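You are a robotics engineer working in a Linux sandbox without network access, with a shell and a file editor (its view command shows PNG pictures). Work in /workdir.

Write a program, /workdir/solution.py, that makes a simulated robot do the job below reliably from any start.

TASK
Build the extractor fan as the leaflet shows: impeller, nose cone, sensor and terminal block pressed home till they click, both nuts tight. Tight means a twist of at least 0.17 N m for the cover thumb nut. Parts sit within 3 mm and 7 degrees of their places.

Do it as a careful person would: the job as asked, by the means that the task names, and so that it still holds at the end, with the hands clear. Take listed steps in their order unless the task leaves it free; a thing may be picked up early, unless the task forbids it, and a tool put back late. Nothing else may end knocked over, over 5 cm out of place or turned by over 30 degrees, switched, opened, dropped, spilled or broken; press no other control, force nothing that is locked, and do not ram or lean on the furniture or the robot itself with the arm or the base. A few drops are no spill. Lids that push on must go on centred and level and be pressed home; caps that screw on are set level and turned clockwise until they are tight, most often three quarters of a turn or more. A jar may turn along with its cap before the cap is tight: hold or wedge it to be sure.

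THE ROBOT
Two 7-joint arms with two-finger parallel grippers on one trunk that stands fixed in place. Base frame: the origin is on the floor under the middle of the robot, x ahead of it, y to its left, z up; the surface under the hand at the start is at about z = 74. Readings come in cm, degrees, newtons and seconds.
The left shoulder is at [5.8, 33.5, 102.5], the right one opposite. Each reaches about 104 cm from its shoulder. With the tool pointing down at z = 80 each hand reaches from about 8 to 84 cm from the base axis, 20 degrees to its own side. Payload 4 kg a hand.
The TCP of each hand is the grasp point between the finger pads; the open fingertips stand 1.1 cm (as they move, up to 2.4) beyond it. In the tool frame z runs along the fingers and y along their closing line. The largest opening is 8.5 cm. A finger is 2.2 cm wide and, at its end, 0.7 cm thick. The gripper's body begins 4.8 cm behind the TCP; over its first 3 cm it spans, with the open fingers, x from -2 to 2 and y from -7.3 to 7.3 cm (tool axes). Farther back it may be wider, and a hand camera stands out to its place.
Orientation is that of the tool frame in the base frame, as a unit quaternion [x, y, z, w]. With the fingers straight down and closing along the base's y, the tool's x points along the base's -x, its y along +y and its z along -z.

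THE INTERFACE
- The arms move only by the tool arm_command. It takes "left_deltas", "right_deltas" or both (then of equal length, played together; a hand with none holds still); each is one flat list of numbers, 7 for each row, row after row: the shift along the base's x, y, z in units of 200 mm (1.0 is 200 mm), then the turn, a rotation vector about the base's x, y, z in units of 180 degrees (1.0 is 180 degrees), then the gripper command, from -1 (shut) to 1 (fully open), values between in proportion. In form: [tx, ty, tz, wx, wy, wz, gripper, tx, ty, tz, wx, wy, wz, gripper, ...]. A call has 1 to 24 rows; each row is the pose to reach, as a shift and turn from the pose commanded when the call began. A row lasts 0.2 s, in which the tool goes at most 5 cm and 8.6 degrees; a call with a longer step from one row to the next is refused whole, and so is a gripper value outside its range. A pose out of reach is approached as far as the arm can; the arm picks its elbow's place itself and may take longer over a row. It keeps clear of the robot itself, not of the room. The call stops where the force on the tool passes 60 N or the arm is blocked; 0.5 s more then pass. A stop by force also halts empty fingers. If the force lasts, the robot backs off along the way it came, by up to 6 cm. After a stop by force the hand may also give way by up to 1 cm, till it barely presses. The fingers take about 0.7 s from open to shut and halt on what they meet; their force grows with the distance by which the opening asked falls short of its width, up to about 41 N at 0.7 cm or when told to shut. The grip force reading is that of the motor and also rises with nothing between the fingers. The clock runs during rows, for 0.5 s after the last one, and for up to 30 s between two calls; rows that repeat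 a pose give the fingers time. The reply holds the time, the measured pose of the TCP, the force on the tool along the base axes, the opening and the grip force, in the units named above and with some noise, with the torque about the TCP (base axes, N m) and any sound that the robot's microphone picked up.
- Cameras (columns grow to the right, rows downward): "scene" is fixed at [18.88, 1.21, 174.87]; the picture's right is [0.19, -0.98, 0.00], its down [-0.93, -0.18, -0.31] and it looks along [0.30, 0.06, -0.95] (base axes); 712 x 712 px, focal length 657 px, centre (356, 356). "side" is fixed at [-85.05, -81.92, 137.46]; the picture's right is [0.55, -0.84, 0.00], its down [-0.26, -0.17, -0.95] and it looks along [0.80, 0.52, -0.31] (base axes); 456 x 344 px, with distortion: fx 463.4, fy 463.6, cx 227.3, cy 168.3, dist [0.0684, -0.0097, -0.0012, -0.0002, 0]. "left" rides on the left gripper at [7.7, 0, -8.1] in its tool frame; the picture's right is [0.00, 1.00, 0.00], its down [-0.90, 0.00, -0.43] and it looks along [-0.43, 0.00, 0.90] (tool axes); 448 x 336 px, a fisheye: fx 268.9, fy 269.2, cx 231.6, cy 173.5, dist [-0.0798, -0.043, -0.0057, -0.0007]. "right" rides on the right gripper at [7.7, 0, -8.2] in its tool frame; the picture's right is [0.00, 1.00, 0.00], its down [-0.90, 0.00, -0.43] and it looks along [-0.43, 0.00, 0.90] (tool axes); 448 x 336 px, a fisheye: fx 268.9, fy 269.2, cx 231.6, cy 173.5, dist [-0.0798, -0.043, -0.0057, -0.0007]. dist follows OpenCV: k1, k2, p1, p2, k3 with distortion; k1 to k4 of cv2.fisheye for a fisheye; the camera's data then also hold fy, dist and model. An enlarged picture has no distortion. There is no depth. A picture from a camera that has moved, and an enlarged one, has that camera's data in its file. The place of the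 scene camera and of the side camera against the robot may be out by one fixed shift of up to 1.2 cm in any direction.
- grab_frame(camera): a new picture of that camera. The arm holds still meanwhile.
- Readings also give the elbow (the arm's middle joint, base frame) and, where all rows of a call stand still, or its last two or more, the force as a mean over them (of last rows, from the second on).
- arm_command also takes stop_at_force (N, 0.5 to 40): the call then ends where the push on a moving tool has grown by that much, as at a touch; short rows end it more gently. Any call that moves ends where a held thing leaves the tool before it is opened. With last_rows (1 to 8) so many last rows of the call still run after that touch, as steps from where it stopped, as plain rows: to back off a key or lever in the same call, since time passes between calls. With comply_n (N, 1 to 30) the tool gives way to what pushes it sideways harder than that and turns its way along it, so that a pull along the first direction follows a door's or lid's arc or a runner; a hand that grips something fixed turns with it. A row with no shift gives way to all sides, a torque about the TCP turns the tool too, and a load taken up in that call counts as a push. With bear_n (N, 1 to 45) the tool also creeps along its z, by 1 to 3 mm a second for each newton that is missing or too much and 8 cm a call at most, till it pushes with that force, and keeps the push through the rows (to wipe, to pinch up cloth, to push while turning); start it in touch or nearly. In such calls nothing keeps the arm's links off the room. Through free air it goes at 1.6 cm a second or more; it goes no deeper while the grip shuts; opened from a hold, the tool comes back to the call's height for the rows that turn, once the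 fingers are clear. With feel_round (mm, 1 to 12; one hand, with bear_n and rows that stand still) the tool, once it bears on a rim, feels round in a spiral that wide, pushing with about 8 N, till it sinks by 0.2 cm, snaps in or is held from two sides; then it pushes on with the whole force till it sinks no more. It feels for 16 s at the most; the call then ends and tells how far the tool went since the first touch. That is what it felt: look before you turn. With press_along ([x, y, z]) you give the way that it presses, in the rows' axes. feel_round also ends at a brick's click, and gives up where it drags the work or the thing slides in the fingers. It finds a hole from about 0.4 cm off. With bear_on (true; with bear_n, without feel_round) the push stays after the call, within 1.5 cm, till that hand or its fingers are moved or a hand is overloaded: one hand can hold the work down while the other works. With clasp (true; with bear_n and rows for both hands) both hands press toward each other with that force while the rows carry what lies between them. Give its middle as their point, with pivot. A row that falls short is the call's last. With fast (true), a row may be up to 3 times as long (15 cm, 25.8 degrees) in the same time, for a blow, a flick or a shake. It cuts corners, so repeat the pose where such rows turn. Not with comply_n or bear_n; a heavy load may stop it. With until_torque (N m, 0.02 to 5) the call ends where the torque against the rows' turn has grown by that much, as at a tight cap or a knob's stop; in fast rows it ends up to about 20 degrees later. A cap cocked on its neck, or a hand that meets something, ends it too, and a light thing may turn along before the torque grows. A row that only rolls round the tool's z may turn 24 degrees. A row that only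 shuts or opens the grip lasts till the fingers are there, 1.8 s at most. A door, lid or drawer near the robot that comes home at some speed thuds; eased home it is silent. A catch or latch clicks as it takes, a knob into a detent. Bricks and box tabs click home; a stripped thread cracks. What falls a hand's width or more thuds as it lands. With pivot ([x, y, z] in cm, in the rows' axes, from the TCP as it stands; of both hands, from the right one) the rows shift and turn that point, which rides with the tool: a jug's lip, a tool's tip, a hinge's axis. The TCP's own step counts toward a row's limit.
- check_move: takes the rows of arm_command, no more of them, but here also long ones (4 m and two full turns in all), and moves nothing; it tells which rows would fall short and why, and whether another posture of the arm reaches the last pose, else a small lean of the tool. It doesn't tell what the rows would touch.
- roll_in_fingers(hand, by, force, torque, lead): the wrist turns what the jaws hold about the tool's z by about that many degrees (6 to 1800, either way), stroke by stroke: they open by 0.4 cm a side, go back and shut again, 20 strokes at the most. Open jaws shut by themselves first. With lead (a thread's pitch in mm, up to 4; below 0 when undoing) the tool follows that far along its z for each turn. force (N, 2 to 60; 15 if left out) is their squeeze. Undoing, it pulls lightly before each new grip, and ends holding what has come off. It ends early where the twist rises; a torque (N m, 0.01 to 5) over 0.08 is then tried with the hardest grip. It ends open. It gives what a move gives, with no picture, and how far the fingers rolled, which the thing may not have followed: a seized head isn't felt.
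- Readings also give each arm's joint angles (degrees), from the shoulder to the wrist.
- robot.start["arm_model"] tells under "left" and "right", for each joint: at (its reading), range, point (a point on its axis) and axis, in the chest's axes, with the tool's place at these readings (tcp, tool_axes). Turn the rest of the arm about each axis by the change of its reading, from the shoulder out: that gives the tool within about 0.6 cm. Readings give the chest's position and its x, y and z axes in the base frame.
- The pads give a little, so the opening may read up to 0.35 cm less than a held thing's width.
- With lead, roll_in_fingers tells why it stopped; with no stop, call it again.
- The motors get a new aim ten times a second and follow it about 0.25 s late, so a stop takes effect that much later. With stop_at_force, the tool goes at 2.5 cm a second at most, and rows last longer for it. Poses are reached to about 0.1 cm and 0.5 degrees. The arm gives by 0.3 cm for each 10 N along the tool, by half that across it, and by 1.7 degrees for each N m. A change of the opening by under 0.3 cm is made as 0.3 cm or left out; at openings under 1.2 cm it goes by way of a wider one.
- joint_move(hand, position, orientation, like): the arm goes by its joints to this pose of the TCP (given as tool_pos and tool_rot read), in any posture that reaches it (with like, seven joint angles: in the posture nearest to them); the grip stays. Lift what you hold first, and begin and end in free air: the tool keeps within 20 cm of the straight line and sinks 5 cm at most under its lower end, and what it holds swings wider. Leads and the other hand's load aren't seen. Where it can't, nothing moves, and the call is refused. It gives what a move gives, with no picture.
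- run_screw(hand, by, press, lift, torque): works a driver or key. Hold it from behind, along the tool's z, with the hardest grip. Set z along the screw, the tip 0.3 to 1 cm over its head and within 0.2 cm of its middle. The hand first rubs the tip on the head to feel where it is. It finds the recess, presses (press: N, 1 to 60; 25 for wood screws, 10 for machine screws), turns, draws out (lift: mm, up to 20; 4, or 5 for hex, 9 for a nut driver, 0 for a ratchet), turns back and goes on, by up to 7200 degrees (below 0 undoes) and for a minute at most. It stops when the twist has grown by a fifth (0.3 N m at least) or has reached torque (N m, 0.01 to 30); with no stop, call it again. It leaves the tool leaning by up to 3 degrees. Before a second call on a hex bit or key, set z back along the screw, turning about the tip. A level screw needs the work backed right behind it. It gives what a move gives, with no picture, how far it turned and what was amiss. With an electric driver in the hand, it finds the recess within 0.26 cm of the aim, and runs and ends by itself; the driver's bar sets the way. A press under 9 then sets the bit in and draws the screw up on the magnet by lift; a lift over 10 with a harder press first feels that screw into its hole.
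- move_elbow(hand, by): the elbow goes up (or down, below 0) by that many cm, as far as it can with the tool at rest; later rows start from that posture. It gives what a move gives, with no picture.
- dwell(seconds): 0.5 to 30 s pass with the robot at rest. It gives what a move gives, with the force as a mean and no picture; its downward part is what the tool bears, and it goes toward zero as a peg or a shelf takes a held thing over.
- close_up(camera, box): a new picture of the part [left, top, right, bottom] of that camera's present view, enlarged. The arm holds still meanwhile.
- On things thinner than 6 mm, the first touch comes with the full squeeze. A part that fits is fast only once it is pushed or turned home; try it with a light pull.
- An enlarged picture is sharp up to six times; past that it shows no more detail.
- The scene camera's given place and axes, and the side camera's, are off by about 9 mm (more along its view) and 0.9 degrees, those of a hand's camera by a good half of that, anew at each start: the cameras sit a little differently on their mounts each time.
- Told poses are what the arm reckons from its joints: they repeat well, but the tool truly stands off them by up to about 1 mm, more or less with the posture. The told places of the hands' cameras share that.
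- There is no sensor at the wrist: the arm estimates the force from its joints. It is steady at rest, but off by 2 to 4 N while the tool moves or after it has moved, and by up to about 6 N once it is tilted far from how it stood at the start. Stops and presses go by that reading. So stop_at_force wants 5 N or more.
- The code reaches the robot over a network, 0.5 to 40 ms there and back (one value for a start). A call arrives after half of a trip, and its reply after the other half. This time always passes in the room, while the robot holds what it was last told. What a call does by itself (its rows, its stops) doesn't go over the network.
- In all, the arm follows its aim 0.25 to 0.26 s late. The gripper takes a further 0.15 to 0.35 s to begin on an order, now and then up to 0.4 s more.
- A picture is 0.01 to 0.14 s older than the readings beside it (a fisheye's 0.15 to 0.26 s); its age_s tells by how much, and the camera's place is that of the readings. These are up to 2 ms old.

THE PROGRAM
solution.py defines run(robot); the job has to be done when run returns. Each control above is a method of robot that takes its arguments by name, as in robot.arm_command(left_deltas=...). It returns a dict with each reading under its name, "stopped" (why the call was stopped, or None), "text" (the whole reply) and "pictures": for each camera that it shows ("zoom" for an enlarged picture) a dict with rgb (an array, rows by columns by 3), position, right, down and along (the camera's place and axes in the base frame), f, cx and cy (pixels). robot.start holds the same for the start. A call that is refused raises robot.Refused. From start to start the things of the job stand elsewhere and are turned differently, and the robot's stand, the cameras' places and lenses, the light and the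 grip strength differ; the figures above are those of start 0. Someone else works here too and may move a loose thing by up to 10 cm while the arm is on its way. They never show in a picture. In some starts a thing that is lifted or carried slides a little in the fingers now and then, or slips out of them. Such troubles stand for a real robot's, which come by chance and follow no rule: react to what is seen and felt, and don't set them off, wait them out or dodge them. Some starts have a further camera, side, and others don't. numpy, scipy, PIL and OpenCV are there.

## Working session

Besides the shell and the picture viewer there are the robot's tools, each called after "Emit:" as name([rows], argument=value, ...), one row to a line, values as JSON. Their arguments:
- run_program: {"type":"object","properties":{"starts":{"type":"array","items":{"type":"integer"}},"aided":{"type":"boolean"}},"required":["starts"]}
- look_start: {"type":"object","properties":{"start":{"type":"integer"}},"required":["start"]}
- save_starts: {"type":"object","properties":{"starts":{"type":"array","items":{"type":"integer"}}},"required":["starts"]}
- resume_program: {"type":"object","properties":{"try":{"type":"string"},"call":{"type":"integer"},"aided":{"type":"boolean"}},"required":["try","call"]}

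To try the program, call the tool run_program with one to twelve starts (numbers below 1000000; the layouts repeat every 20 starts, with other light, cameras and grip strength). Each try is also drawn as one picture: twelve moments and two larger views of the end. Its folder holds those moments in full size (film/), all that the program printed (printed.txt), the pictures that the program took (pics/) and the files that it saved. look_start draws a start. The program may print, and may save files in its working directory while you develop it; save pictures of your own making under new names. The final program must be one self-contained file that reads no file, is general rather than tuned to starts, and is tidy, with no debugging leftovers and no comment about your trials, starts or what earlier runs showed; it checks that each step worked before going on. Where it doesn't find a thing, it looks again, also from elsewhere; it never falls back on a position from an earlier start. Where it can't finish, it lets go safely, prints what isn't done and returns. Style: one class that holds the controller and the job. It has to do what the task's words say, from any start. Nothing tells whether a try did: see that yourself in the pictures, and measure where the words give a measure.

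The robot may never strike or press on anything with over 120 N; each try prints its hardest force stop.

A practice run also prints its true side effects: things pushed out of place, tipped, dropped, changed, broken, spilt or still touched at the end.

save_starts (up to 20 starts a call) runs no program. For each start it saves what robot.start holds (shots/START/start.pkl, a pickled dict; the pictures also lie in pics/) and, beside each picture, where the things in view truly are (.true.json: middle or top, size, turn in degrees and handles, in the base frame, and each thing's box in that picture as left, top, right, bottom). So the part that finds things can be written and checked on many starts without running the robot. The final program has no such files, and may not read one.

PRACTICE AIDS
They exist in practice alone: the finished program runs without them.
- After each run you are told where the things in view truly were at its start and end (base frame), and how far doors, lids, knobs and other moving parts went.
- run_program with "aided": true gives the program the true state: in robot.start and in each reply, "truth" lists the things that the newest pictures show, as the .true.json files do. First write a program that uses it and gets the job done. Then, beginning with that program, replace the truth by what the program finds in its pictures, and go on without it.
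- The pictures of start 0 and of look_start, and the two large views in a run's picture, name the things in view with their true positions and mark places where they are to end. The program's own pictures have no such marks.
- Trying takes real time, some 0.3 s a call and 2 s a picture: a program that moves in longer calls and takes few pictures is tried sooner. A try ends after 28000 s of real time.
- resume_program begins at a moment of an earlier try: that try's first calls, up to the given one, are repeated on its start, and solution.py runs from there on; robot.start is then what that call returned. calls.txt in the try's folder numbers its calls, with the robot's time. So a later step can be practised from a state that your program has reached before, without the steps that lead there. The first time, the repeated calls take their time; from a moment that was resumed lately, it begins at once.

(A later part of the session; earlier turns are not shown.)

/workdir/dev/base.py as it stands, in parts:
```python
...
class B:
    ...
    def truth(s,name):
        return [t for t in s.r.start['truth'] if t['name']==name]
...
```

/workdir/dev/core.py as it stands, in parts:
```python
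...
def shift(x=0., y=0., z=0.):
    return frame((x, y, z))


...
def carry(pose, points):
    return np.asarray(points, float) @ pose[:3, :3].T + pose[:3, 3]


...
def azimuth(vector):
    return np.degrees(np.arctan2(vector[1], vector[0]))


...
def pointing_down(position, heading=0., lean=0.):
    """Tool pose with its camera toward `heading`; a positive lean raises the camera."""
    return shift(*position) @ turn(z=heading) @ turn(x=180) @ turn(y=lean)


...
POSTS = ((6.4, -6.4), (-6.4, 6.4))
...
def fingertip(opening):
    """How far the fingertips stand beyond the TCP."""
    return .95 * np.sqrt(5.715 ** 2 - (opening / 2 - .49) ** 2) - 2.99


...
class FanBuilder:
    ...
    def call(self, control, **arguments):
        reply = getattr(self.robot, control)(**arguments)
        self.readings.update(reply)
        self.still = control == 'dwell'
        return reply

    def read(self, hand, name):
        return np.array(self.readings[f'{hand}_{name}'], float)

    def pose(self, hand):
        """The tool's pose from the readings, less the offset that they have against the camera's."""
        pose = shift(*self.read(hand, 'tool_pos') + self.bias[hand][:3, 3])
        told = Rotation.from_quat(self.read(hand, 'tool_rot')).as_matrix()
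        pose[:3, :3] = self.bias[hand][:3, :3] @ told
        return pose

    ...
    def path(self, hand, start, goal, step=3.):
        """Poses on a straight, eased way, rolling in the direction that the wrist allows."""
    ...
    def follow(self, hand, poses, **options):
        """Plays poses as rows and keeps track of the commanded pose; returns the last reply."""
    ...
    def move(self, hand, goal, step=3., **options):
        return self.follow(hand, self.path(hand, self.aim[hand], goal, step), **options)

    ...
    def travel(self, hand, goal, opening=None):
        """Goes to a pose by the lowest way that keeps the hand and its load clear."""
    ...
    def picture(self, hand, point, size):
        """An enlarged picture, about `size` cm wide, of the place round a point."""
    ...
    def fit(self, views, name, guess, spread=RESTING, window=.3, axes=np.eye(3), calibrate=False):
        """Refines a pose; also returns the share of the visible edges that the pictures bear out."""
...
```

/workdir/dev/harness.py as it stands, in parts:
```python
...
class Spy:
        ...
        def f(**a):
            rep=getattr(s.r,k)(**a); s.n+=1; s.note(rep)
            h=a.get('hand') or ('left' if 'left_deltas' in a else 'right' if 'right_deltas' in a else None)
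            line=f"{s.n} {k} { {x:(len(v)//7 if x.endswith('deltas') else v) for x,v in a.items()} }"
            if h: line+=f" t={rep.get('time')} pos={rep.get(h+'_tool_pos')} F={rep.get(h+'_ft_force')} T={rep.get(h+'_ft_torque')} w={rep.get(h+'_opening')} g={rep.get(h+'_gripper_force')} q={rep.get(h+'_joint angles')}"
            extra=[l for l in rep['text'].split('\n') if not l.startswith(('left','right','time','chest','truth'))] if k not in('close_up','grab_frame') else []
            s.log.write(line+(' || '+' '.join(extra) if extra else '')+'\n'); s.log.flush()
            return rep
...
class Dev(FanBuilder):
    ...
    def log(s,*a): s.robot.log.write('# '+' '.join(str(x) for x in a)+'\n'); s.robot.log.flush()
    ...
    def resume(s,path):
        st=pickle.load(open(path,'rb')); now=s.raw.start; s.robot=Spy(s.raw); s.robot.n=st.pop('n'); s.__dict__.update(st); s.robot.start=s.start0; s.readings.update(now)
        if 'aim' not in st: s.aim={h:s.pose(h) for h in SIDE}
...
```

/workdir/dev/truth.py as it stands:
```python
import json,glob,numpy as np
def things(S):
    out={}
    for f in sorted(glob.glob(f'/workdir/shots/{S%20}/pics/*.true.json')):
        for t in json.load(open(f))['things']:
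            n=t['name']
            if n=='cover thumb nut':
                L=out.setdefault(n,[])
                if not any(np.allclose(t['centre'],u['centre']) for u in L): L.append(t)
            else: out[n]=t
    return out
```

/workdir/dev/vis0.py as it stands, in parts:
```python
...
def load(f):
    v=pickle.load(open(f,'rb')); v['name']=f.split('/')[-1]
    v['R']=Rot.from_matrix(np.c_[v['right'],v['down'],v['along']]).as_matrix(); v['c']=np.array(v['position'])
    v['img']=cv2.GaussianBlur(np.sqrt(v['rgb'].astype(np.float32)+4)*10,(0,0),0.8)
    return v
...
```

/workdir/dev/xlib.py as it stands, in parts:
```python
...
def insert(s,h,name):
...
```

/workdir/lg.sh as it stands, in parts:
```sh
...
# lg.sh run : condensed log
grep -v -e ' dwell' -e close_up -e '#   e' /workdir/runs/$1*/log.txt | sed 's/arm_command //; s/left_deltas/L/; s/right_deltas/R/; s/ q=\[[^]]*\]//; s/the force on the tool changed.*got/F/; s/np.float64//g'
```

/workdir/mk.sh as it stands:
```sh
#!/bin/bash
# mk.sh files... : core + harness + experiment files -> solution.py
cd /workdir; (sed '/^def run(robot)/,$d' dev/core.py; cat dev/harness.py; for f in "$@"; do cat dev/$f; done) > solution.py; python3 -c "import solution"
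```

View /workdir/runs/015_start0/film.png

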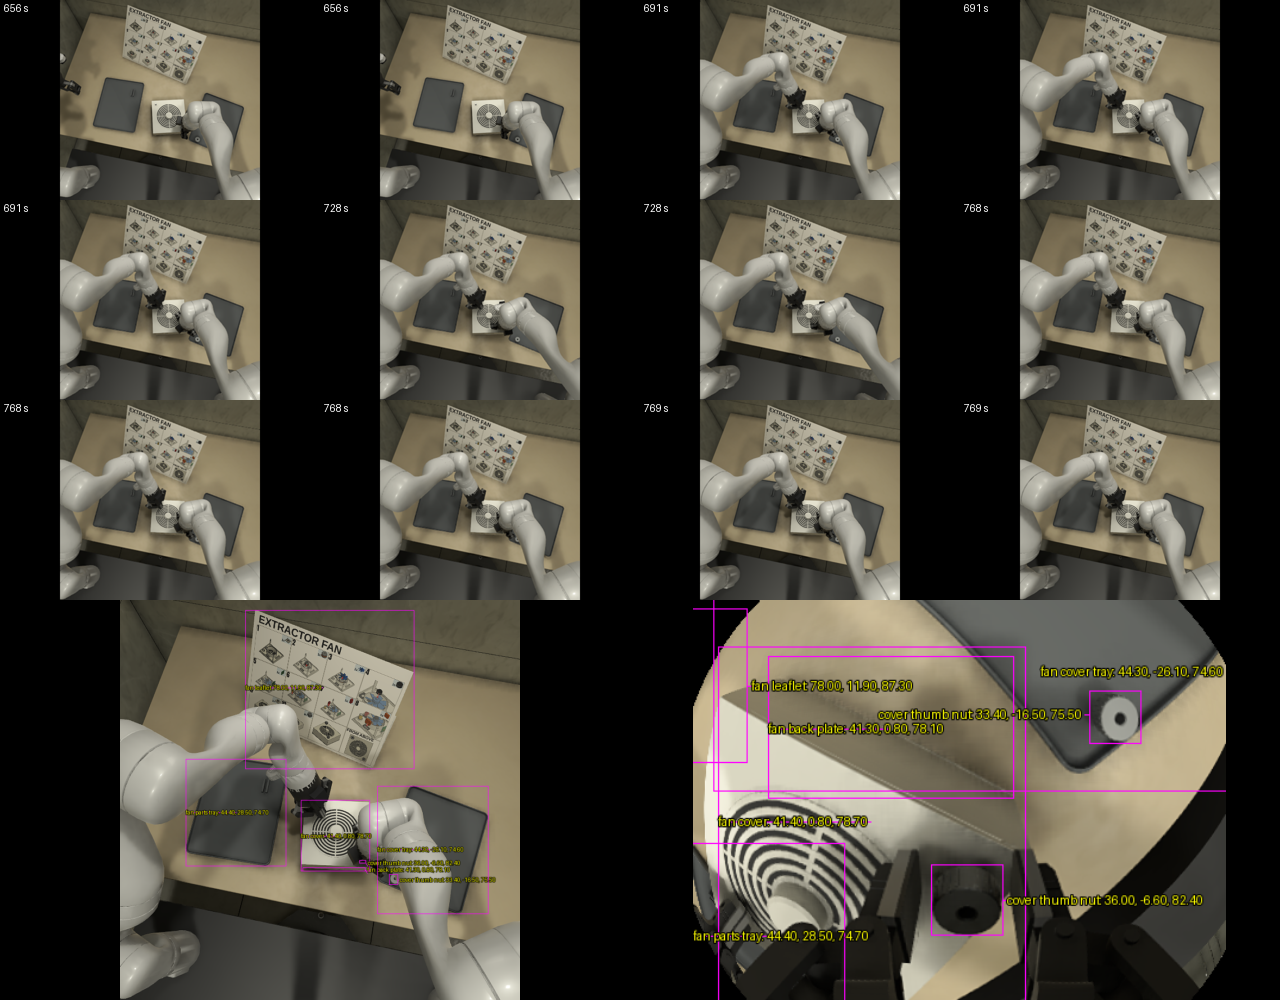

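```bash
cd /workdir && grep -v -e ' dwell' -e close_up runs/015_start0/log.txt | sed 's/np.float64//g; s/arm_command //' | cut -c1-210 | sed -n '1,52p'; python3 - <<'EOF'
import json,glob,numpy as np
fs=sorted(glob.glob('/workdir/runs/015_start0/pics/*.json'))
print(len(fs),fs[:4])
EOF
```

```text
347 {'right_deltas': 1} t=658.5 pos=[36.91, -7.63, 85.15] F=[-2.9, 1.8, 0.9] T=[-0.3, -0.38, -0.07] w=5.04 g=0.1 q=[59.5, 28.2, 31.0, 115.0, -26.7, 41.3, -103.0]
#   e [0. 0. 0.] [0. 0. 0.] post [  41.   38. -142.] elbow [ 16.79 -16.   139.4 ]
348 {'right_deltas': 2} t=659.4 pos=[36.89, -7.6, 88.1] F=[-0.6, 1.3, -0.9] T=[-0.24, 0.0, -0.15] w=5.04 g=0.0 q=[61.5, 24.9, 33.2, 113.0, -23.4, 46.0, -106.2]
#   e [-0.02  0.03 -0.05] [-0.082 -0.08  -0.003] post [  42.   43. -142.] elbow [ 15.21 -17.39 140.5 ]
# cover 0.8038147138964578 [41.705  0.26  74.467] [36.954 -7.443 81.168]
351 {'left_deltas': 19} t=664.9 pos=[45.25, 5.78, 85.36] F=[-0.6, 2.6, -0.7] T=[-0.43, -0.12, 0.1] w=0.0 g=30.1 q=[21.6, 38.6, 3.7, 95.4, -32.1, 56.7, -56.4]
#   e [ 0.037 -0.07  -0.044] [ 0.162  0.078 -0.181] post [51. 52. 72.] elbow [ 30.7   23.81 135.29]
352 {'left_deltas': 11, 'stop_at_force': 6} t=667.2 pos=[45.17, 5.85, 83.91] F=[-0.1, 3.4, 0.5] T=[-0.45, 0.01, 0.11] w=0.0 g=30.0 q=[21.3, 40.0, 3.2, 96.3, -32.7, 54.7, -55.1] || stopped in row 9 (left hand): 
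#   e [-0.043  0.     1.006] [ 0.064  0.023 -0.159] post [50. 50. 70.] elbow [ 31.39  23.7  134.72]
353 {'left_deltas': 6, 'bear_n': 15, 'bear_on': True, 'press_along': [0, 0, -1]} t=668.9 pos=[45.19, 5.83, 83.9] F=[-3.2, 5.6, 15.5] T=[-0.36, 0.08, 0.11] w=0.0 g=30.9 q=[21.1, 40.0, 3.1, 96.3, -32.8, 54.6, -54
#   e [-0.026 -0.014 -0.01 ] [-0.043 -0.065 -0.29 ] post [50. 50. 70.] elbow [ 31.39  23.7  134.72]
354 {'right_deltas': 24} t=674.2 pos=[36.87, -7.44, 87.78] F=[-1.0, 0.8, 1.3] T=[-0.11, -0.12, -0.12] w=5.04 g=0.0 q=[32.4, 24.9, -8.9, 109.9, 4.4, 44.9, 25.6]
355 {'right_deltas': 8} t=676.4 pos=[36.86, -7.31, 87.78] F=[-1.1, 0.5, 0.1] T=[-0.08, -0.03, -0.06] w=5.04 g=0.1 q=[26.5, 26.2, -18.1, 109.1, 11.1, 46.2, 59.5]
#   e [-0.091  0.041  0.058] [ 0.015 -0.238 -0.046] post [43. 47. 56.] elbow [ 22.71 -25.31 140.31]
356 {'right_deltas': 8, 'stop_at_force': 8} t=678.5 pos=[36.92, -7.31, 84.72] F=[-2.1, 1.6, 1.6] T=[-0.28, -0.26, 0.0] w=5.04 g=0.2 q=[27.4, 29.4, -16.9, 111.1, 12.8, 41.1, 57.9]
#   e [-0.031  0.041 -0.002] [ 0.015 -0.238 -0.046] post [42. 42. 54.] elbow [ 24.49 -24.08 139.18]
# open rest -0.01 hd 109.9 ([37.0, -7.5, 82.5], -137.0) -76.0 w 5.04
# MARK held 359
360 {'right_deltas': 1} t=682.4 pos=[36.93, -7.3, 84.74] F=[0.1, 2.6, 0.6] T=[-0.32, -0.33, 0.0] w=2.49 g=40.3 q=[27.5, 29.4, -16.9, 111.2, 12.8, 41.0, 57.8]
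#   e [ 0.011  0.05  -0.006] [ 0.058 -0.21  -0.087] post [42. 42. 54.] elbow [ 24.4  -24.09 139.21]
# shut rest -0.01 hd 109.9 ([37.0, -7.5, 82.5], -137.0) -76.0 w 2.49
363 {'right_deltas': 5} t=685.0 pos=[37.1, -7.32, 84.74] F=[4.8, 0.7, -0.8] T=[0.05, 0.0, 0.01] w=2.49 g=40.9 q=[36.8, 28.2, -3.7, 111.5, 2.9, 40.1, 17.6]
#   e [ 0.176  0.021 -0.004] [ 0.186 -0.229 -0.054] post [42. 42.  5.] elbow [ 22.21 -21.49 139.59]
# turn 0.01 rest 0.0 hd 59.8 ([37.0, -7.5, 82.5], 173.0) -76.0 w 2.49
366 {'right_deltas': 5} t=687.6 pos=[37.16, -7.46, 84.72] F=[3.6, -1.2, 0.1] T=[-0.45, -0.26, 0.03] w=2.49 g=40.6 q=[47.6, 28.1, 11.3, 112.0, -7.8, 40.3, -22.0]
#   e [ 0.192 -0.137 -0.035] [-0.174 -0.391 -0.376] post [ 42.  42. -46.] elbow [ 19.8  -18.71 139.51]
# turn 0.03 rest 0.0 hd 9.6 ([36.9, -7.5, 82.4], 123.0) -76.0 w 2.49
369 {'right_deltas': 5} t=690.2 pos=[37.07, -7.63, 84.72] F=[3.9, -2.5, 0.7] T=[-0.58, 0.02, -0.16] w=2.49 g=41.2 q=[57.1, 29.1, 24.7, 112.5, -17.3, 41.8, -62.5]
#   e [ 0.081 -0.292 -0.   ] [-0.119 -0.212 -0.15 ] post [ 42.  42. -96.] elbow [ 17.72 -15.91 139.11]
# turn -0.16 rest -0.18 hd -40.3 ([36.9, -7.5, 82.4], 73.0) -76.0 w 2.49
372 {'right_deltas': 5} t=693.0 pos=[36.89, -7.66, 84.68] F=[0.8, -5.0, -0.5] T=[-0.15, 0.17, -0.2] w=2.49 g=41.0 q=[66.5, 31.4, 38.2, 113.0, -26.8, 44.6, -103.2]
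#   e [-0.12  -0.224 -0.053] [-0.313  0.095 -0.281] post [  42.   42. -146.] elbow [ 15.5  -12.81 138.2 ]
# turn -0.2 rest -0.19 hd -90.4 ([36.9, -7.4, 82.4], 22.0) -76.0 w 2.49
375 {'right_deltas': 1} t=695.6 pos=[36.85, -7.65, 84.7] F=[-1.4, 0.1, -1.2] T=[0.04, -0.15, -0.15] w=3.43 g=0.1 q=[66.5, 31.4, 38.2, 113.0, -26.9, 44.5, -103.4]
#   e [-0.128 -0.173 -0.021] [-0.165  0.    -0.449] post [  42.   42. -146.] elbow [ 15.5  -12.9  138.21]
376 {'right_deltas': 24} t=700.9 pos=[36.89, -7.21, 84.76] F=[-1.1, 0.9, -0.1] T=[-0.15, -0.14, -0.08] w=3.43 g=0.1 q=[34.0, 28.6, -7.8, 111.0, 5.7, 41.0, 24.2]
377 {'right_deltas': 8} t=703.0 pos=[36.88, -7.22, 84.8] F=[-1.4, 1.2, -2.4] T=[-0.28, -0.25, 0.04] w=3.43 g=0.1 q=[26.7, 29.8, -18.1, 110.5, 13.3, 42.1, 57.6]
#   e [-0.036  0.149  0.06 ] [-0.382  0.444  0.205] post [43. 43. 55.] elbow [ 24.8  -24.21 139.11]
378 {'right_deltas': 1} t=704.2 pos=[36.86, -7.22, 84.69] F=[-1.2, 1.2, -1.3] T=[-0.18, -0.22, 0.07] w=2.49 g=40.6 q=[26.8, 29.9, -18.0, 110.5, 13.4, 42.0, 57.5]
#   e [-0.049  0.119 -0.062] [-0.306  0.356  0.164] post [43. 43. 55.] elbow [ 24.81 -24.08 139.01]
# shut rest 0.07 hd 110.2 ([36.9, -7.4, 82.4], 22.0) -76.0 w 2.49
381 {'right_deltas': 5} t=706.8 pos=[37.06, -7.25, 84.68] F=[1.9, -0.3, 0.2] T=[-0.04, -0.12, -0.1] w=2.49 g=40.5 q=[35.9, 28.6, -4.8, 110.8, 3.2, 40.9, 17.2]
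#   e [ 0.14   0.058 -0.092] [ 0.065  0.121 -0.248] post [43. 42.  5.] elbow [ 22.59 -21.6  139.39]
# turn -0.1 rest -0.11 hd 59.7 ([36.9, -7.4, 82.4], -28.0) -76.0 w 2.49
384 {'right_deltas': 2} t=708.8 pos=[37.06, -7.25, 84.68] F=[2.5, 0.0, -0.2] T=[-0.01, 0.01, 0.0] w=2.49 g=40.9 q=[36.6, 28.6, -3.8, 110.9, 2.4, 40.8, 14.1]
#   e [ 0.105  0.011 -0.071] [ 0.196  0.226 -0.081] post [43. 42.  1.] elbow [ 22.4  -21.5  139.51]
# 0 turn 0.0 None rest -0.03 hd 55.8 ([36.9, -7.4, 82.4], -32.0) -76.0 w 2.49
387 {'right_deltas': 2} t=710.8 pos=[37.04, -7.25, 84.68] F=[1.5, 1.1, -1.2] T=[-0.07, -0.36, -0.06] w=2.49 g=40.5 q=[37.4, 28.5, -2.7, 111.0, 1.7, 40.8, 10.9]
#   e [ 0.043  0.033 -0.02 ] [-0.013  0.046 -0.016] post [43. 42. -3.] elbow [ 22.21 -21.21 139.5 ]
# 1 turn -0.06 None rest -0.08 hd 52.0 ([36.9, -7.4, 82.4], -36.0) -77.0 w 2.49
390 {'right_deltas': 2} t=712.8 pos=[37.03, -7.26, 84.68] F=[2.6, 0.1, -1.8] T=[-0.3, -0.19, -0.11] w=2.49 g=40.8 q=[38.2, 28.4, -1.6, 111.1, 0.9, 40.7, 7.6]
#   e [ 0.002 -0.01  -0.046] [ 0.073  0.038 -0.09 ] post [43. 42. -7.] elbow [ 22.09 -21.08 139.5 ]
38 ['/workdir/runs/015_start0/pics/402_zoom.json', '/workdir/runs/015_start0/pics/410_zoom.json', '/workdir/runs/015_start0/pics/414_zoom.json', '/workdir/runs/015_start0/pics/417_zoom.json']
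```

```bash
cd /workdir
cat > dev/x5.py <<'EOF'

def run(robot):
    s=Dev(robot); s.resume('/workdir/runs/011_start0/mark_end.pkl'); h='right'; name='first nut'; L=s.held[h]; s.held[h]=None; s.keep=False
    def rep(tag):
        v=s.picture(h,carry(s.pose(h),(0,0,2.3)),6); c=s.robot.truth['fan cover']; n=s.robot.truth['nuts'][-1]
        s.log(tag,'hd',round(azimuth(s.pose(h)[:,0]),1),s.pose(h)[:3,3],n['centre'],'rel',n['yaw']-c['yaw'],c['yaw'],'t',s.readings['time'])
    def centre():
        s.aim[h]=s.pose(h); s.asked[h]=5; s.move(h,shift(z=3)@s.aim[h]); s.aim[h]=s.pose(h)
        v=s.picture(h,s.aim[h][:3,3]-(0,0,7),13); q,sh=s.fit([v],'cover',s.where['cover'],(.5,.5,.02,.05,.05,2),.5); s.where['cover']=q
        P=q@shift(*POSTS[0],6.7); s.log('cover',sh,q[:3,3],P[:3,3]); return q,P
    q,P=centre()
    spot=carry(q,(-3,3,7.3)); H=pointing_down(spot,azimuth(spot-P[:3,3]),-28)@shift(z=-fingertip(0))
    s.travel('left',shift(z=2)@H,0); s.move('left',shift(z=-.5)@H,.3,stop_at_force=6)
    r=s.follow('left',[s.aim['left']]*6,bear_n=25,bear_on=True,press_along=[0,0,-1])
    for tq in (.08,.12,.16,.2,.25,.3,.35,.4,.5,.7,1.):
        if tq in(.08,.2,.35,.7):
            q,P=centre(); T=pointing_down(P[:3,3]+(0,0,1.15+fingertip(2.5)),20); s.move(h,shift(z=3)@T); s.asked[h]=3.4; s.move(h,T,.5,stop_at_force=8); rep('open')
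        r=s.call('roll_in_fingers',hand=h,by=400 if tq<.1 else 120,force=15,torque=tq,lead=1.); rep(f"{tq} rolled {r['fingers rolled']} {r['strokes']} {r['stopped']} {r.get('heard')}")
EOF
./mk.sh xlib.py x5.py
```

```text
(no output)
```

Emit:
resume_program(try="011_start0", call=346, aided=true)

```text
start 0: the program ran to its end; ended at 871 s after 67 calls; force stops 0; side effects: fan cover is still touched; picture: runs/016_start0/film.png
truly, at the start (base frame, cm): fan back plate middle [41.8, 0.3, 78.1], turned -76.0 degrees; fan motor middle [35.1, 22.1, 76.3], turned -88.0 degrees; timer board middle [52.1, 22.7, 76.5], turned -88.0 degrees; capacitor middle [53.3, 26.5, 76.3], turned 18.0 degrees; fan cover middle [48.4, -25.7, 78.6], turned 172.0 degrees; impeller middle [34.6, 32.9, 75.7], turned -161.0 degrees; nose cone middle [41.4, 24.6, 75.1], turned 37.0 degrees; humidity sensor middle [43.0, 37.3, 75.0], turned -102.0 degrees; terminal block middle [50.0, 31.3, 75.0], turned 28.0 degrees; cover thumb nut middle [33.4, -16.5, 75.5], turned -1.0 degrees; cover thumb nut middle [31.8, -30.0, 75.5], turned -60.0 degrees; fan parts tray middle [44.4, 28.5, 74.7], turned -88.0 degrees; fan leaflet middle [78.0, 11.9, 87.3], turned -104.0 degrees; fan cover tray middle [44.3, -26.1, 74.6], turned -101.0 degrees
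truly, at the end (base frame, cm): fan back plate middle [41.8, 0.2, 78.1], turned -76.0 degrees; fan cover middle [41.9, 0.2, 78.7], turned -76.0 degrees; cover thumb nut middle [33.4, -16.5, 75.5], turned -1.0 degrees; cover thumb nut middle [37.1, -7.5, 82.4], turned -76.0 degrees; fan cover tray middle [44.3, -26.1, 74.6], turned -101.0 degrees; fan parts tray middle [44.4, 28.5, 74.7], turned -88.0 degrees; fan leaflet middle [78.0, 11.9, 87.3], turned -104.0 degrees
```

```bash
cd /workdir && R=$(ls -d runs/* | tail -1); grep '^# ' $R/log.txt | grep -v '#   e' | cut -c1-260; grep -i -e heard -e crack  $R/log.txt | cut -c1-300
```

```text
# cover 0.8434065934065934 [41.712  0.296 74.467] [36.957 -7.404 81.169]
# cover 0.8961832061068702 [41.744  0.235 74.489] [36.992 -7.467 81.19 ]
# open hd 20.0 [36.951 -7.48  84.727] [37.0, -7.5, 82.5] rel -61.0 -76.0 t 677.8
# 0.08 rolled 290.0 4 the twist at the wrist rose to the torque asked for None hd -33.6 [37.05  -7.636 84.717] [37.1, -7.6, 82.4] rel 3.0 -76.0 t 708.7
# 0.12 rolled 1.0 2 the twist at the wrist rose to the torque asked for None hd -37.6 [37.02  -7.607 84.699] [37.1, -7.6, 82.4] rel 2.0 -76.0 t 721.5
# 0.16 rolled 2.0 2 the twist at the wrist rose to the torque asked for None hd -44.5 [37.009 -7.575 84.742] [37.1, -7.6, 82.4] rel 3.0 -76.0 t 734.4
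# cover 0.8673469387755102 [41.9    0.058 74.49 ] [37.185 -7.666 81.193]
# open hd 20.0 [37.176 -7.681 84.716] [37.1, -7.6, 82.4] rel 3.0 -76.0 t 742.4
# 0.2 rolled 2.0 2 the twist at the wrist rose to the torque asked for None hd 11.1 [37.125 -7.71  84.802] [37.1, -7.6, 82.4] rel 3.0 -76.0 t 755.7
# 0.25 rolled 11.0 2 the twist at the wrist rose to the torque asked for None hd -3.9 [37.072 -7.669 84.818] [37.2, -7.6, 82.4] rel 3.0 -76.0 t 768.6
# 0.3 rolled 2.0 2 the twist at the wrist rose to the torque asked for None hd -11.6 [37.045 -7.639 84.847] [37.2, -7.6, 82.4] rel 3.0 -76.0 t 781.6
# cover 0.9 [41.95   0.073 74.49 ] [37.228 -7.646 81.194]
# open hd 20.3 [37.239 -7.621 84.67 ] [37.2, -7.6, 82.4] rel 3.0 -76.0 t 788.9
# 0.35 rolled 8.0 2 the twist at the wrist rose to the torque asked for None hd -2.7 [37.192 -7.677 84.676] [37.2, -7.6, 82.4] rel 1.0 -76.0 t 803.2
# 0.4 rolled 29.0 2 the twist at the wrist rose to the torque asked for None hd -34.6 [37.232 -7.7   84.741] [37.2, -7.6, 82.4] rel 3.0 -76.0 t 818.1
# 0.5 rolled 47.0 2 the twist at the wrist rose to the torque asked for None hd -64.6 [37.165 -7.639 84.807] [37.2, -7.5, 82.4] rel 2.0 -76.0 t 834.0
# cover 0.8884120171673819 [41.978  0.105 74.495] [37.231 -7.597 81.199]
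# open hd 20.2 [37.17  -7.621 84.747] [37.2, -7.5, 82.4] rel 2.0 -76.0 t 842.6
# 0.7 rolled 120.0 2 None None hd -99.9 [37.162 -7.606 84.842] [37.2, -7.5, 82.4] rel 0.0 -76.0 t 852.9
# 1.0 rolled 120.0 2 None None hd -159.2 [37.166 -7.616 84.802] [37.1, -7.5, 82.4] rel 0.0 -76.0 t 870.7
```

```bash
cd /workdir
python3 - <<'EOF'
s=open('/workdir/dev/x5.py').read()
a=s.index("    spot=carry"); b=s.index("    for tq in")
hold=s[a:b]
s=s[:a]+'''    def seq(L):
        q,P=centre(); T=pointing_down(P[:3,3]+(0,0,1.15+fingertip(2.5)),0); s.move(h,shift(z=3)@T); s.asked[h]=3.4; s.move(h,T,.5,stop_at_force=8); rep('open')
        for by,tq in L:
            r=s.call('roll_in_fingers',hand=h,by=by,force=15,torque=tq,lead=1. if by>0 else -1.); rep(f"{by} {tq} rolled {r['fingers rolled']} {r['strokes']} {r['stopped']} {r.get('heard')} w {s.read(h,'opening')}")
    seq([(400,.08),(90,.2),(90,.3),(90,.4)])
    q,P=centre()
'''+hold+'''    seq([(90,.3),(90,.45)])
    seq([(-20,.05),(-20,.12),(-20,.2),(-20,.3),(-20,.45)])
    seq([(200,.3),(90,.45)])
'''
open('/workdir/dev/x5.py','w').write(s)
EOF
./mk.sh xlib.py x5.py
```

```text
(no output)
```

Emit:
resume_program(try="011_start0", call=346, aided=true)

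```text
start 0: the program ran to its end; ended at 894 s after 76 calls; force stops 0; side effects: fan cover is still touched; picture: runs/017_start0/film.png
truly, at the start (base frame, cm): fan back plate middle [41.8, 0.3, 78.1], turned -76.0 degrees; fan motor middle [35.1, 22.1, 76.3], turned -88.0 degrees; timer board middle [52.1, 22.7, 76.5], turned -88.0 degrees; capacitor middle [53.3, 26.5, 76.3], turned 18.0 degrees; fan cover middle [48.4, -25.7, 78.6], turned 172.0 degrees; impeller middle [34.6, 32.9, 75.7], turned -161.0 degrees; nose cone middle [41.4, 24.6, 75.1], turned 37.0 degrees; humidity sensor middle [43.0, 37.3, 75.0], turned -102.0 degrees; terminal block middle [50.0, 31.3, 75.0], turned 28.0 degrees; cover thumb nut middle [33.4, -16.5, 75.5], turned -1.0 degrees; cover thumb nut middle [31.8, -30.0, 75.5], turned -60.0 degrees; fan parts tray middle [44.4, 28.5, 74.7], turned -88.0 degrees; fan leaflet middle [78.0, 11.9, 87.3], turned -104.0 degrees; fan cover tray middle [44.3, -26.1, 74.6], turned -101.0 degrees
truly, at the end (base frame, cm): fan back plate middle [41.8, 0.1, 78.1], turned -77.0 degrees; fan cover middle [41.8, 0.1, 78.7], turned -77.0 degrees; cover thumb nut middle [33.4, -16.5, 75.5], turned -1.0 degrees; cover thumb nut middle [37.0, -7.6, 82.4], turned -107.0 degrees; fan cover tray middle [44.3, -26.1, 74.6], turned -101.0 degrees; fan parts tray middle [44.4, 28.5, 74.7], turned -88.0 degrees; fan leaflet middle [78.0, 11.9, 87.3], turned -104.0 degrees
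```

```bash
cd /workdir && R=$(ls -d runs/* | tail -1); grep '^# ' $R/log.txt | grep -v '#   e' | cut -c1-260; grep -i -e heard -e crack  $R/log.txt | cut -c1-300
```

```text
# cover 0.8610354223433242 [41.699  0.255 74.463] [36.949 -7.449 81.165]
# cover 0.8725341426403642 [41.696  0.265 74.482] [36.969 -7.453 81.182]
# open hd -0.3 [36.951 -7.412 84.788] [37.0, -7.5, 82.5] rel -61.0 -76.0 t 668.1
# 400 0.08 rolled 270.0 4 the twist at the wrist rose to the torque asked for None w 3.63 hd -55.5 [36.938 -7.537 84.757] [36.9, -7.5, 82.4] rel 5.0 -76.0 t 699.1
# 90 0.2 rolled 2.0 2 the twist at the wrist rose to the torque asked for None w 3.63 hd -66.4 [36.886 -7.598 84.772] [36.9, -7.5, 82.4] rel -7.0 -76.0 t 712.5
# 90 0.3 rolled 2.0 2 the twist at the wrist rose to the torque asked for None w 3.72 hd -74.7 [36.855 -7.573 84.775] [36.8, -7.5, 82.4] rel -14.0 -76.0 t 726.0
# 90 0.4 rolled 1.0 2 the twist at the wrist rose to the torque asked for None w 3.63 hd -86.0 [36.765 -7.482 84.805] [36.7, -7.4, 82.4] rel -24.0 -77.0 t 739.1
# cover 0.9263157894736842 [41.657  0.152 74.489] [36.825 -7.501 81.19 ]
# cover 0.9368029739776952 [41.658  0.153 74.503] [36.816 -7.494 81.203]
# open hd 0.0 [36.824 -7.53  84.727] [36.8, -7.5, 82.4] rel -24.0 -77.0 t 758.5
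# 90 0.3 rolled 1.0 2 the twist at the wrist rose to the torque asked for None w 3.72 hd -7.7 [36.732 -7.614 84.749] [36.8, -7.5, 82.4] rel -34.0 -77.0 t 771.2
# 90 0.45 rolled 1.0 2 the twist at the wrist rose to the torque asked for None w 3.63 hd -11.2 [36.687 -7.583 84.82 ] [36.9, -7.6, 82.4] rel -35.0 -77.0 t 784.1
# cover 0.9086538461538461 [41.807  0.023 74.502] [36.947 -7.611 81.204]
# open hd 0.0 [36.96  -7.515 84.779] [36.9, -7.6, 82.4] rel -35.0 -77.0 t 790.7
# -20 0.05 rolled 0.0 2 the twist at the wrist rose to the torque asked for None w 3.76 hd -0.8 [36.972 -7.649 84.761] [36.9, -7.6, 82.4] rel -33.0 -77.0 t 803.5
# -20 0.12 rolled 0.0 2 the twist at the wrist rose to the torque asked for None w 3.72 hd -1.1 [36.853 -7.684 84.742] [36.9, -7.6, 82.4] rel -29.0 -77.0 t 816.4
# -20 0.2 rolled -1.0 2 the twist at the wrist rose to the torque asked for None w 3.63 hd -0.4 [36.854 -7.679 84.813] [36.9, -7.6, 82.4] rel -27.0 -77.0 t 829.0
# -20 0.3 rolled -20.0 2 None None w 3.72 hd 20.3 [36.818 -7.711 84.797] [37.0, -7.6, 82.4] rel -8.0 -77.0 t 843.3
# -20 0.45 rolled -20.0 2 None None w 3.67 hd 45.2 [36.792 -7.758 84.856] [37.0, -7.6, 82.4] rel -5.0 -77.0 t 858.0
# cover 0.9476744186046512 [41.884 -0.029 74.5  ] [37.006 -7.651 81.202]
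# open hd 0.0 [37.091 -7.618 84.748] [37.0, -7.6, 82.4] rel -5.0 -77.0 t 865.5
# 200 0.3 rolled 2.0 2 the twist at the wrist rose to the torque asked for None w 3.72 hd -26.2 [36.954 -7.718 84.833] [37.0, -7.6, 82.4] rel -23.0 -77.0 t 879.9
# 90 0.45 rolled 1.0 2 the twist at the wrist rose to the torque asked for None w 3.63 hd -33.5 [36.939 -7.72  84.835] [37.0, -7.6, 82.4] rel -30.0 -77.0 t 893.5
```

```bash
cd /workdir
python3 - <<'EOF'
import pickle,numpy as np
s=pickle.load(open('/workdir/shots/0/start.pkl','rb'))
print(s.keys()); print({k:v for k,v in s['arm_model']['left'].items()})
EOF
grep -e '^# ' runs/009_start0/log.txt | grep -v '#   e' | sed 's/np.float64//g' | cut -c1-170 | head -70; grep -h -i 'check_move' -r runs/*/printed.txt | head
```

```text
dict_keys(['stopped', 'text', 'time', 'left_tool_pos', 'left_tool_rot', 'left_ft_force', 'left_ft_torque', 'left_opening', 'left_gripper_force', 'left_joint angles', 'left_elbow', 'right_tool_pos', 'right_tool_rot', 'right_ft_force', 'right_ft_torque', 'right_opening', 'right_gripper_force', 'right_joint angles', 'right_elbow', 'chest position', 'chest axes', 'pictures', 'arm_model'])
{'at': [-24.65, 33.42, -63.47, 85.9, 30.1, 79.28, 139.39], 'range': [[-175.0, 175.0], [-126.0, 126.0], [-175.0, 175.0], [2.0, 145.0], [-175.0, 175.0], [-117.0, 117.0], [-175.0, 175.0]], 'point': [[6.0, 33.0, -12.84], [5.78, 33.49, 0.0], [16.04, 38.9, 17.56], [26.26, 43.28, 35.43], [41.49, 29.49, 31.87], [49.38, 22.7, 29.91], [49.38, 22.68, 13.16]], 'axis': [[0.0, 0.0, -1.0], [-0.417, 0.9089, 0.0], [0.5007, 0.2297, 0.8346], [0.4924, 0.7174, -0.4928], [0.7459, -0.6396, -0.1857], [0.6509, 0.7591, -0.0001], [0.0001, -0.0002, -1.0]], 'slides': [False, False, False, False, False, False, False], 'tcp': [49.38, 22.68, -1.04], 'tool_axes':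 [[-1.0, 0.0001, -0.0001], [0.0001, 1.0, -0.0002], [0.0001, -0.0002, -1.0]]}
# parts tray [0.97, 0.61, 0.59] 0.98 d=[ 0.09  0.15 -0.07] dyaw=0.4 tilt=0
# motor [0.85, 0.51, 0.26] 0.53 d=[0.07 0.08 0.04] dyaw=-8.2 tilt=0
# impeller [1.46, 0.72, 0.65] 0.9 d=[-0.02  0.01  0.07] dyaw=24.8 tilt=0
# nose cone [0.95, 0.89, 0.38] 0.99 d=[0.03 0.11 0.09] dyaw=-33.6 tilt=0
# timer board [0.89, 0.69, 0.44] 0.76 d=[-0.    0.16  0.04] dyaw=0.3 tilt=0
# capacitor [1.11, 0.86, 0.26] 0.46 d=[-0.03  0.09  0.04] dyaw=-28.0 tilt=0
# sensor [1.74, 0.69, 0.55] 0.97 d=[-0.01  0.07  0.04] dyaw=-15.9 tilt=90
# terminal block [1.81, 0.51, 0.46] 0.84 d=[-0.05  0.06  0.04] dyaw=-31.6 tilt=90
# MARK motor 31
# look motor 0.88 [-0.032  0.02   0.   ] cost 0.68 5.199999999999999 8.766005180722528
# at grasp [-0.044 -0.008 -0.032]
# held 3.76 [ 0.029 -0.032  3.32 ]
# closed motor 0.88 shift in tool [-0.003 -0.019 -0.003] [-0.066  0.154  0.   ]
# closed motor 0.89 shift in tool [ 0.008 -0.018 -0.017] [-0.067  0.204  0.001]
# place cost 0.7829048007337702 -45.731084327415644
# hover motor 0.89 shift in tool [0.008 0.    0.   ] [0.005 0.171 0.   ]
# hover motor 0.89 shift in tool [0.008 0.    0.001] [0.005 0.179 0.   ]
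# plate 0.75 [-0.003  0.021 -0.007] [-0.009 -0.006 -0.053]
# hover err [-0.02   0.018  1.023] [-0.373  0.196 -0.283]
# MARK in_motor 50
# touch [ 0.03   0.028 -0.027]
# seated motor 0.86 [0.041 0.02  0.025] [74.5, 78.3]
# MARK impeller 56
# look impeller 0.87 [0.004 0.083 0.002] cost 1.01 4.18 -1.1593614863898247
# at grasp [ 0.028 -0.005  0.002]
# held 2.79 [-0.027  0.018  3.624]
# closed impeller 0.88 shift in tool [-0.02  -0.01  -0.004] [-0.06  -0.296 -0.155]
# closed impeller 0.88 shift in tool [ 0.001 -0.008 -0.033] [-0.084 -0.201 -0.175]
# place cost 0.18125557951487156 14.260547380768054
# hover impeller 0.87 shift in tool [ 0.027  0.003 -0.005] [-0.043  0.301  0.122]
# hover impeller 0.87 shift in tool [ 0.044  0.005 -0.032] [-0.041  0.456  0.1  ]
# plate 0.82 [0.004 0.056 0.011] [-0.001 -0.01  -0.017]
# hover err [-0.006  0.039  1.594] [-0.199 -0.368 -0.2  ]
# MARK in_impeller 75
# touch [ 0.024 -0.011  0.154]
# press 15 [ 0.044 -0.051  0.124]
# press 30 [ 0.064 -0.051  0.014]
# press 45 [ 0.084 -0.081 -0.076]
# seated impeller 0.74 [ 0.04  -0.03  -0.054] [77.1, 79.8]
# MARK cone 84
# look nose cone 0.98 [0.003 0.03  0.   ] cost 0.32 3.6 18.442158973796122
# at grasp [-0.044 -0.019 -0.025]
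# held 2.16 [ 0.07  -0.012  2.673]
# closed nose cone 0.87 shift in tool [ 0.009 -0.025  0.004] [-0.235 -0.715 -0.039]
# closed nose cone 0.92 shift in tool [-0.077 -0.035  0.109] [-0.153 -1.777 -0.077]
# place cost 0.11996127782193453 -60.67629626023439
# hover nose cone 0.79 shift in tool [0.013 0.001 0.004] [-0.176  0.926  0.012]
# hover nose cone 0.8 shift in tool [-0.085 -0.008  0.123] [-0.08  -0.073 -0.018]
# plate 0.85 [ 0.045 -0.015 -0.003] [-0.014  0.007  0.073]
# hover err [ 0.011 -0.091  0.913] [ 0.095  0.484 -0.211]
# MARK in_cone 103
# touch [ 0.001 -0.011  0.303]
# press 15 [ 0.051 -0.041  0.163]
# press 30 [ 0.061 -0.111  0.103]
# press 45 [ 0.081 -0.181 -0.217]
# seated nose cone 0.98 [0.004 0.009 0.09 ] [79.2, 80.7]
# MARK board 112
# look timer board 1.0 [ 0.047 -0.018 -0.008] cost 0.38 6.4 -87.69017933409842
# at grasp [-0.007  0.047 -0.027]
# held 4.99 [ 0.065 -0.021  4.695]
# closed timer board 1.0 shift in tool [-0.099 -0.028  0.002] [-0.143 -0.889  0.028]
# closed timer board 1.0 shift in tool [-0.02  -0.031  0.201] [-0.126  2.849 -0.21 ]
# place cost 0.4614974322921823 -75.78740500182123
# hover timer board 0.98 shift in tool [0.05  0.003 0.005] [ 0.046  0.725 -0.042]
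# hover timer board 0.99 shift in tool [ 0.02  -0.003  0.062] [ 0.036  0.994 -0.004]
# plate 0.76 [ 0.009 -0.056  0.001] [-0.005 -0.002  0.041]
# hover err [-0.056 -0.009  1.214] [0.05  0.053 0.005]
# MARK in_board 131
# touch [-0.036  0.011  0.004]
# seated timer board 0.97 [-0.028 -0.007 -0.103] [74.5, 78.7]
```

```bash
cd /workdir && python3 - <<'EOF'
import sys; sys.path.insert(0,'dev')
from truth import things
import numpy as np
for S in range(20):
    T=things(S); f=lambda n:(T[n]['centre'][:2] if n in T else None)
    print(S,'plate',f('fan back plate'),T['fan back plate']['yaw'],'ptray',f('fan parts tray'),T['fan parts tray']['yaw'],'ctray',f('fan cover tray'),T['fan cover tray']['yaw'],'leaf',f('fan leaflet'),T['fan leaflet']['yaw'],'nuts',[t['centre'][:2] for t in T.get('cover thumb nut',[])], [k for k in T if not k.startswith('fan') and k not in('impeller','nose cone','timer board','capacitor','humidity sensor','terminal block','cover thumb nut')])
EOF
```

```text
0 plate [41.8, 0.3] -76.0 ptray [44.4, 28.5] -88.0 ctray [44.3, -26.1] -101.0 leaf [78.0, 11.9] -104.0 nuts [[33.4, -16.5], [31.8, -30.0]] []Traceback (most recent call last):
  File "<stdin>", line 6, in <module>
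KeyError: 'fan leaflet'
```

```bash
cd /workdir && python3 - <<'EOF'
import sys; sys.path.insert(0,'dev')
from truth import things
import numpy as np
for S in range(20):
    T=things(S); f=lambda n:((T[n]['centre'][:2],T[n]['yaw']) if n in T else None)
    print(S,'P',f('fan back plate'),'pt',f('fan parts tray'),'ct',f('fan cover tray'),'L',f('fan leaflet'),'nuts',[t['centre'][:2] for t in T.get('cover thumb nut',[])], len(T))
EOF
```

```text
0 P ([41.8, 0.3], -76.0) pt ([44.4, 28.5], -88.0) ct ([44.3, -26.1], -101.0) L ([78.0, 11.9], -104.0) nuts [[33.4, -16.5], [31.8, -30.0]] 13
1 P ([50.8, 11.0], -95.0) pt ([53.6, 37.6], -90.0) ct ([55.0, -13.7], -91.0) L None nuts [[42.9, -12.6], [42.1, -3.7]] 12
2 P ([46.6, -5.2], -86.0) pt ([49.5, 18.2], -90.0) ct ([48.0, -38.8], -92.0) L ([75.7, -19.3], -91.0) nuts [[38.2, -33.9], [36.3, -38.2]] 13
3 P ([53.2, -2.8], -89.0) pt ([55.3, 24.5], -93.0) ct ([55.5, -33.8], -85.0) L None nuts [[41.8, -28.6], [46.1, -34.4]] 12
4 P ([41.6, 8.7], -90.0) pt ([42.6, 34.5], -87.0) ct ([44.3, -22.5], -107.0) L ([73.9, 18.0], -104.0) nuts [[33.9, -29.0], [35.9, -9.6]] 13
5 P ([42.7, 1.2], -94.0) pt ([44.1, 24.9], -87.0) ct ([42.3, -26.7], -64.0) L ([77.1, 1.3], -97.0) nuts [[31.3, -27.0], [33.1, -30.7]] 13
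6 P ([42.1, -4.1], -81.0) pt ([43.3, 24.7], -93.0) ct ([43.9, -30.2], -100.0) L ([75.8, 4.7], -93.0) nuts [[32.9, -18.2], [33.3, -35.7]] 13
7 P ([40.3, 5.6], -83.0) pt ([45.3, 31.4], -79.0) ct ([44.1, -22.4], -89.0) L ([79.1, -2.3], -102.0) nuts [[34.2, -14.0], [35.4, -28.4]] 13
8 P ([41.2, 2.3], -98.0) pt ([42.1, 27.9], -85.0) ct ([45.1, -22.1], -88.0) L ([79.5, -1.8], -94.0) nuts [[33.8, -13.8], [37.4, -31.2]] 13
9 P ([41.5, -7.5], -89.0) pt ([44.6, 17.7], -88.0) ct ([43.1, -35.2], -112.0) L ([75.6, -19.5], -100.0) nuts [[37.9, -27.4], [32.1, -35.7]] 13
10 P ([43.6, 5.2], -90.0) pt ([43.5, 31.8], -86.0) ct ([42.7, -17.5], -94.0) L ([76.4, 18.7], -103.0) nuts [[30.3, -14.7], [34.3, -26.0]] 13
11 P ([49.9, -0.1], -100.0) pt ([53.5, 31.0], -79.0) ct ([52.2, -27.8], -102.0) L None nuts [[43.4, -21.3], [43.3, -31.0]] 12
12 P ([47.1, -2.1], -70.0) pt ([48.7, 24.5], -88.0) ct ([51.2, -28.0], -88.0) L None nuts [[41.4, -20.0], [39.0, -29.9]] 12
13 P ([53.1, 12.9], -88.0) pt ([54.3, 39.8], -79.0) ct ([55.2, -13.0], -102.0) L None nuts [[41.0, -19.5], [44.4, -10.5]] 12
14 P ([58.6, -1.2], -88.0) pt ([57.6, 23.4], -81.0) ct ([59.1, -28.0], -83.0) L None nuts [[48.8, -21.0], [47.0, -35.7]] 12
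15 P ([42.7, 3.5], -101.0) pt ([42.1, 32.4], -80.0) ct ([45.8, -24.7], -82.0) L ([79.1, 3.6], -98.0) nuts [[34.9, -26.3], [37.6, -32.9]] 13
16 P ([52.7, 3.5], -96.0) pt ([54.6, 31.6], -106.0) ct ([53.3, -23.1], -77.0) L None nuts [[42.3, -16.2], [46.8, -33.3]] 12
17 P ([46.7, 9.7], -91.0) pt ([49.7, 35.3], -98.0) ct ([48.2, -19.6], -71.0) L ([82.1, 15.2], -87.0) nuts [[38.1, -22.8], [40.2, -27.2]] 13
18 P ([50.9, 7.0], -83.0) pt ([56.2, 33.6], -86.0) ct ([52.2, -18.8], -97.0) L None nuts [[40.5, -8.0], [44.0, -22.1]] 12
19 P ([43.0, 3.7], -83.0) pt ([43.5, 28.5], -90.0) ct ([46.3, -20.7], -85.0) L ([78.3, -8.4], -97.0) nuts [[33.0, -13.3], [33.5, -26.1]] 13
```

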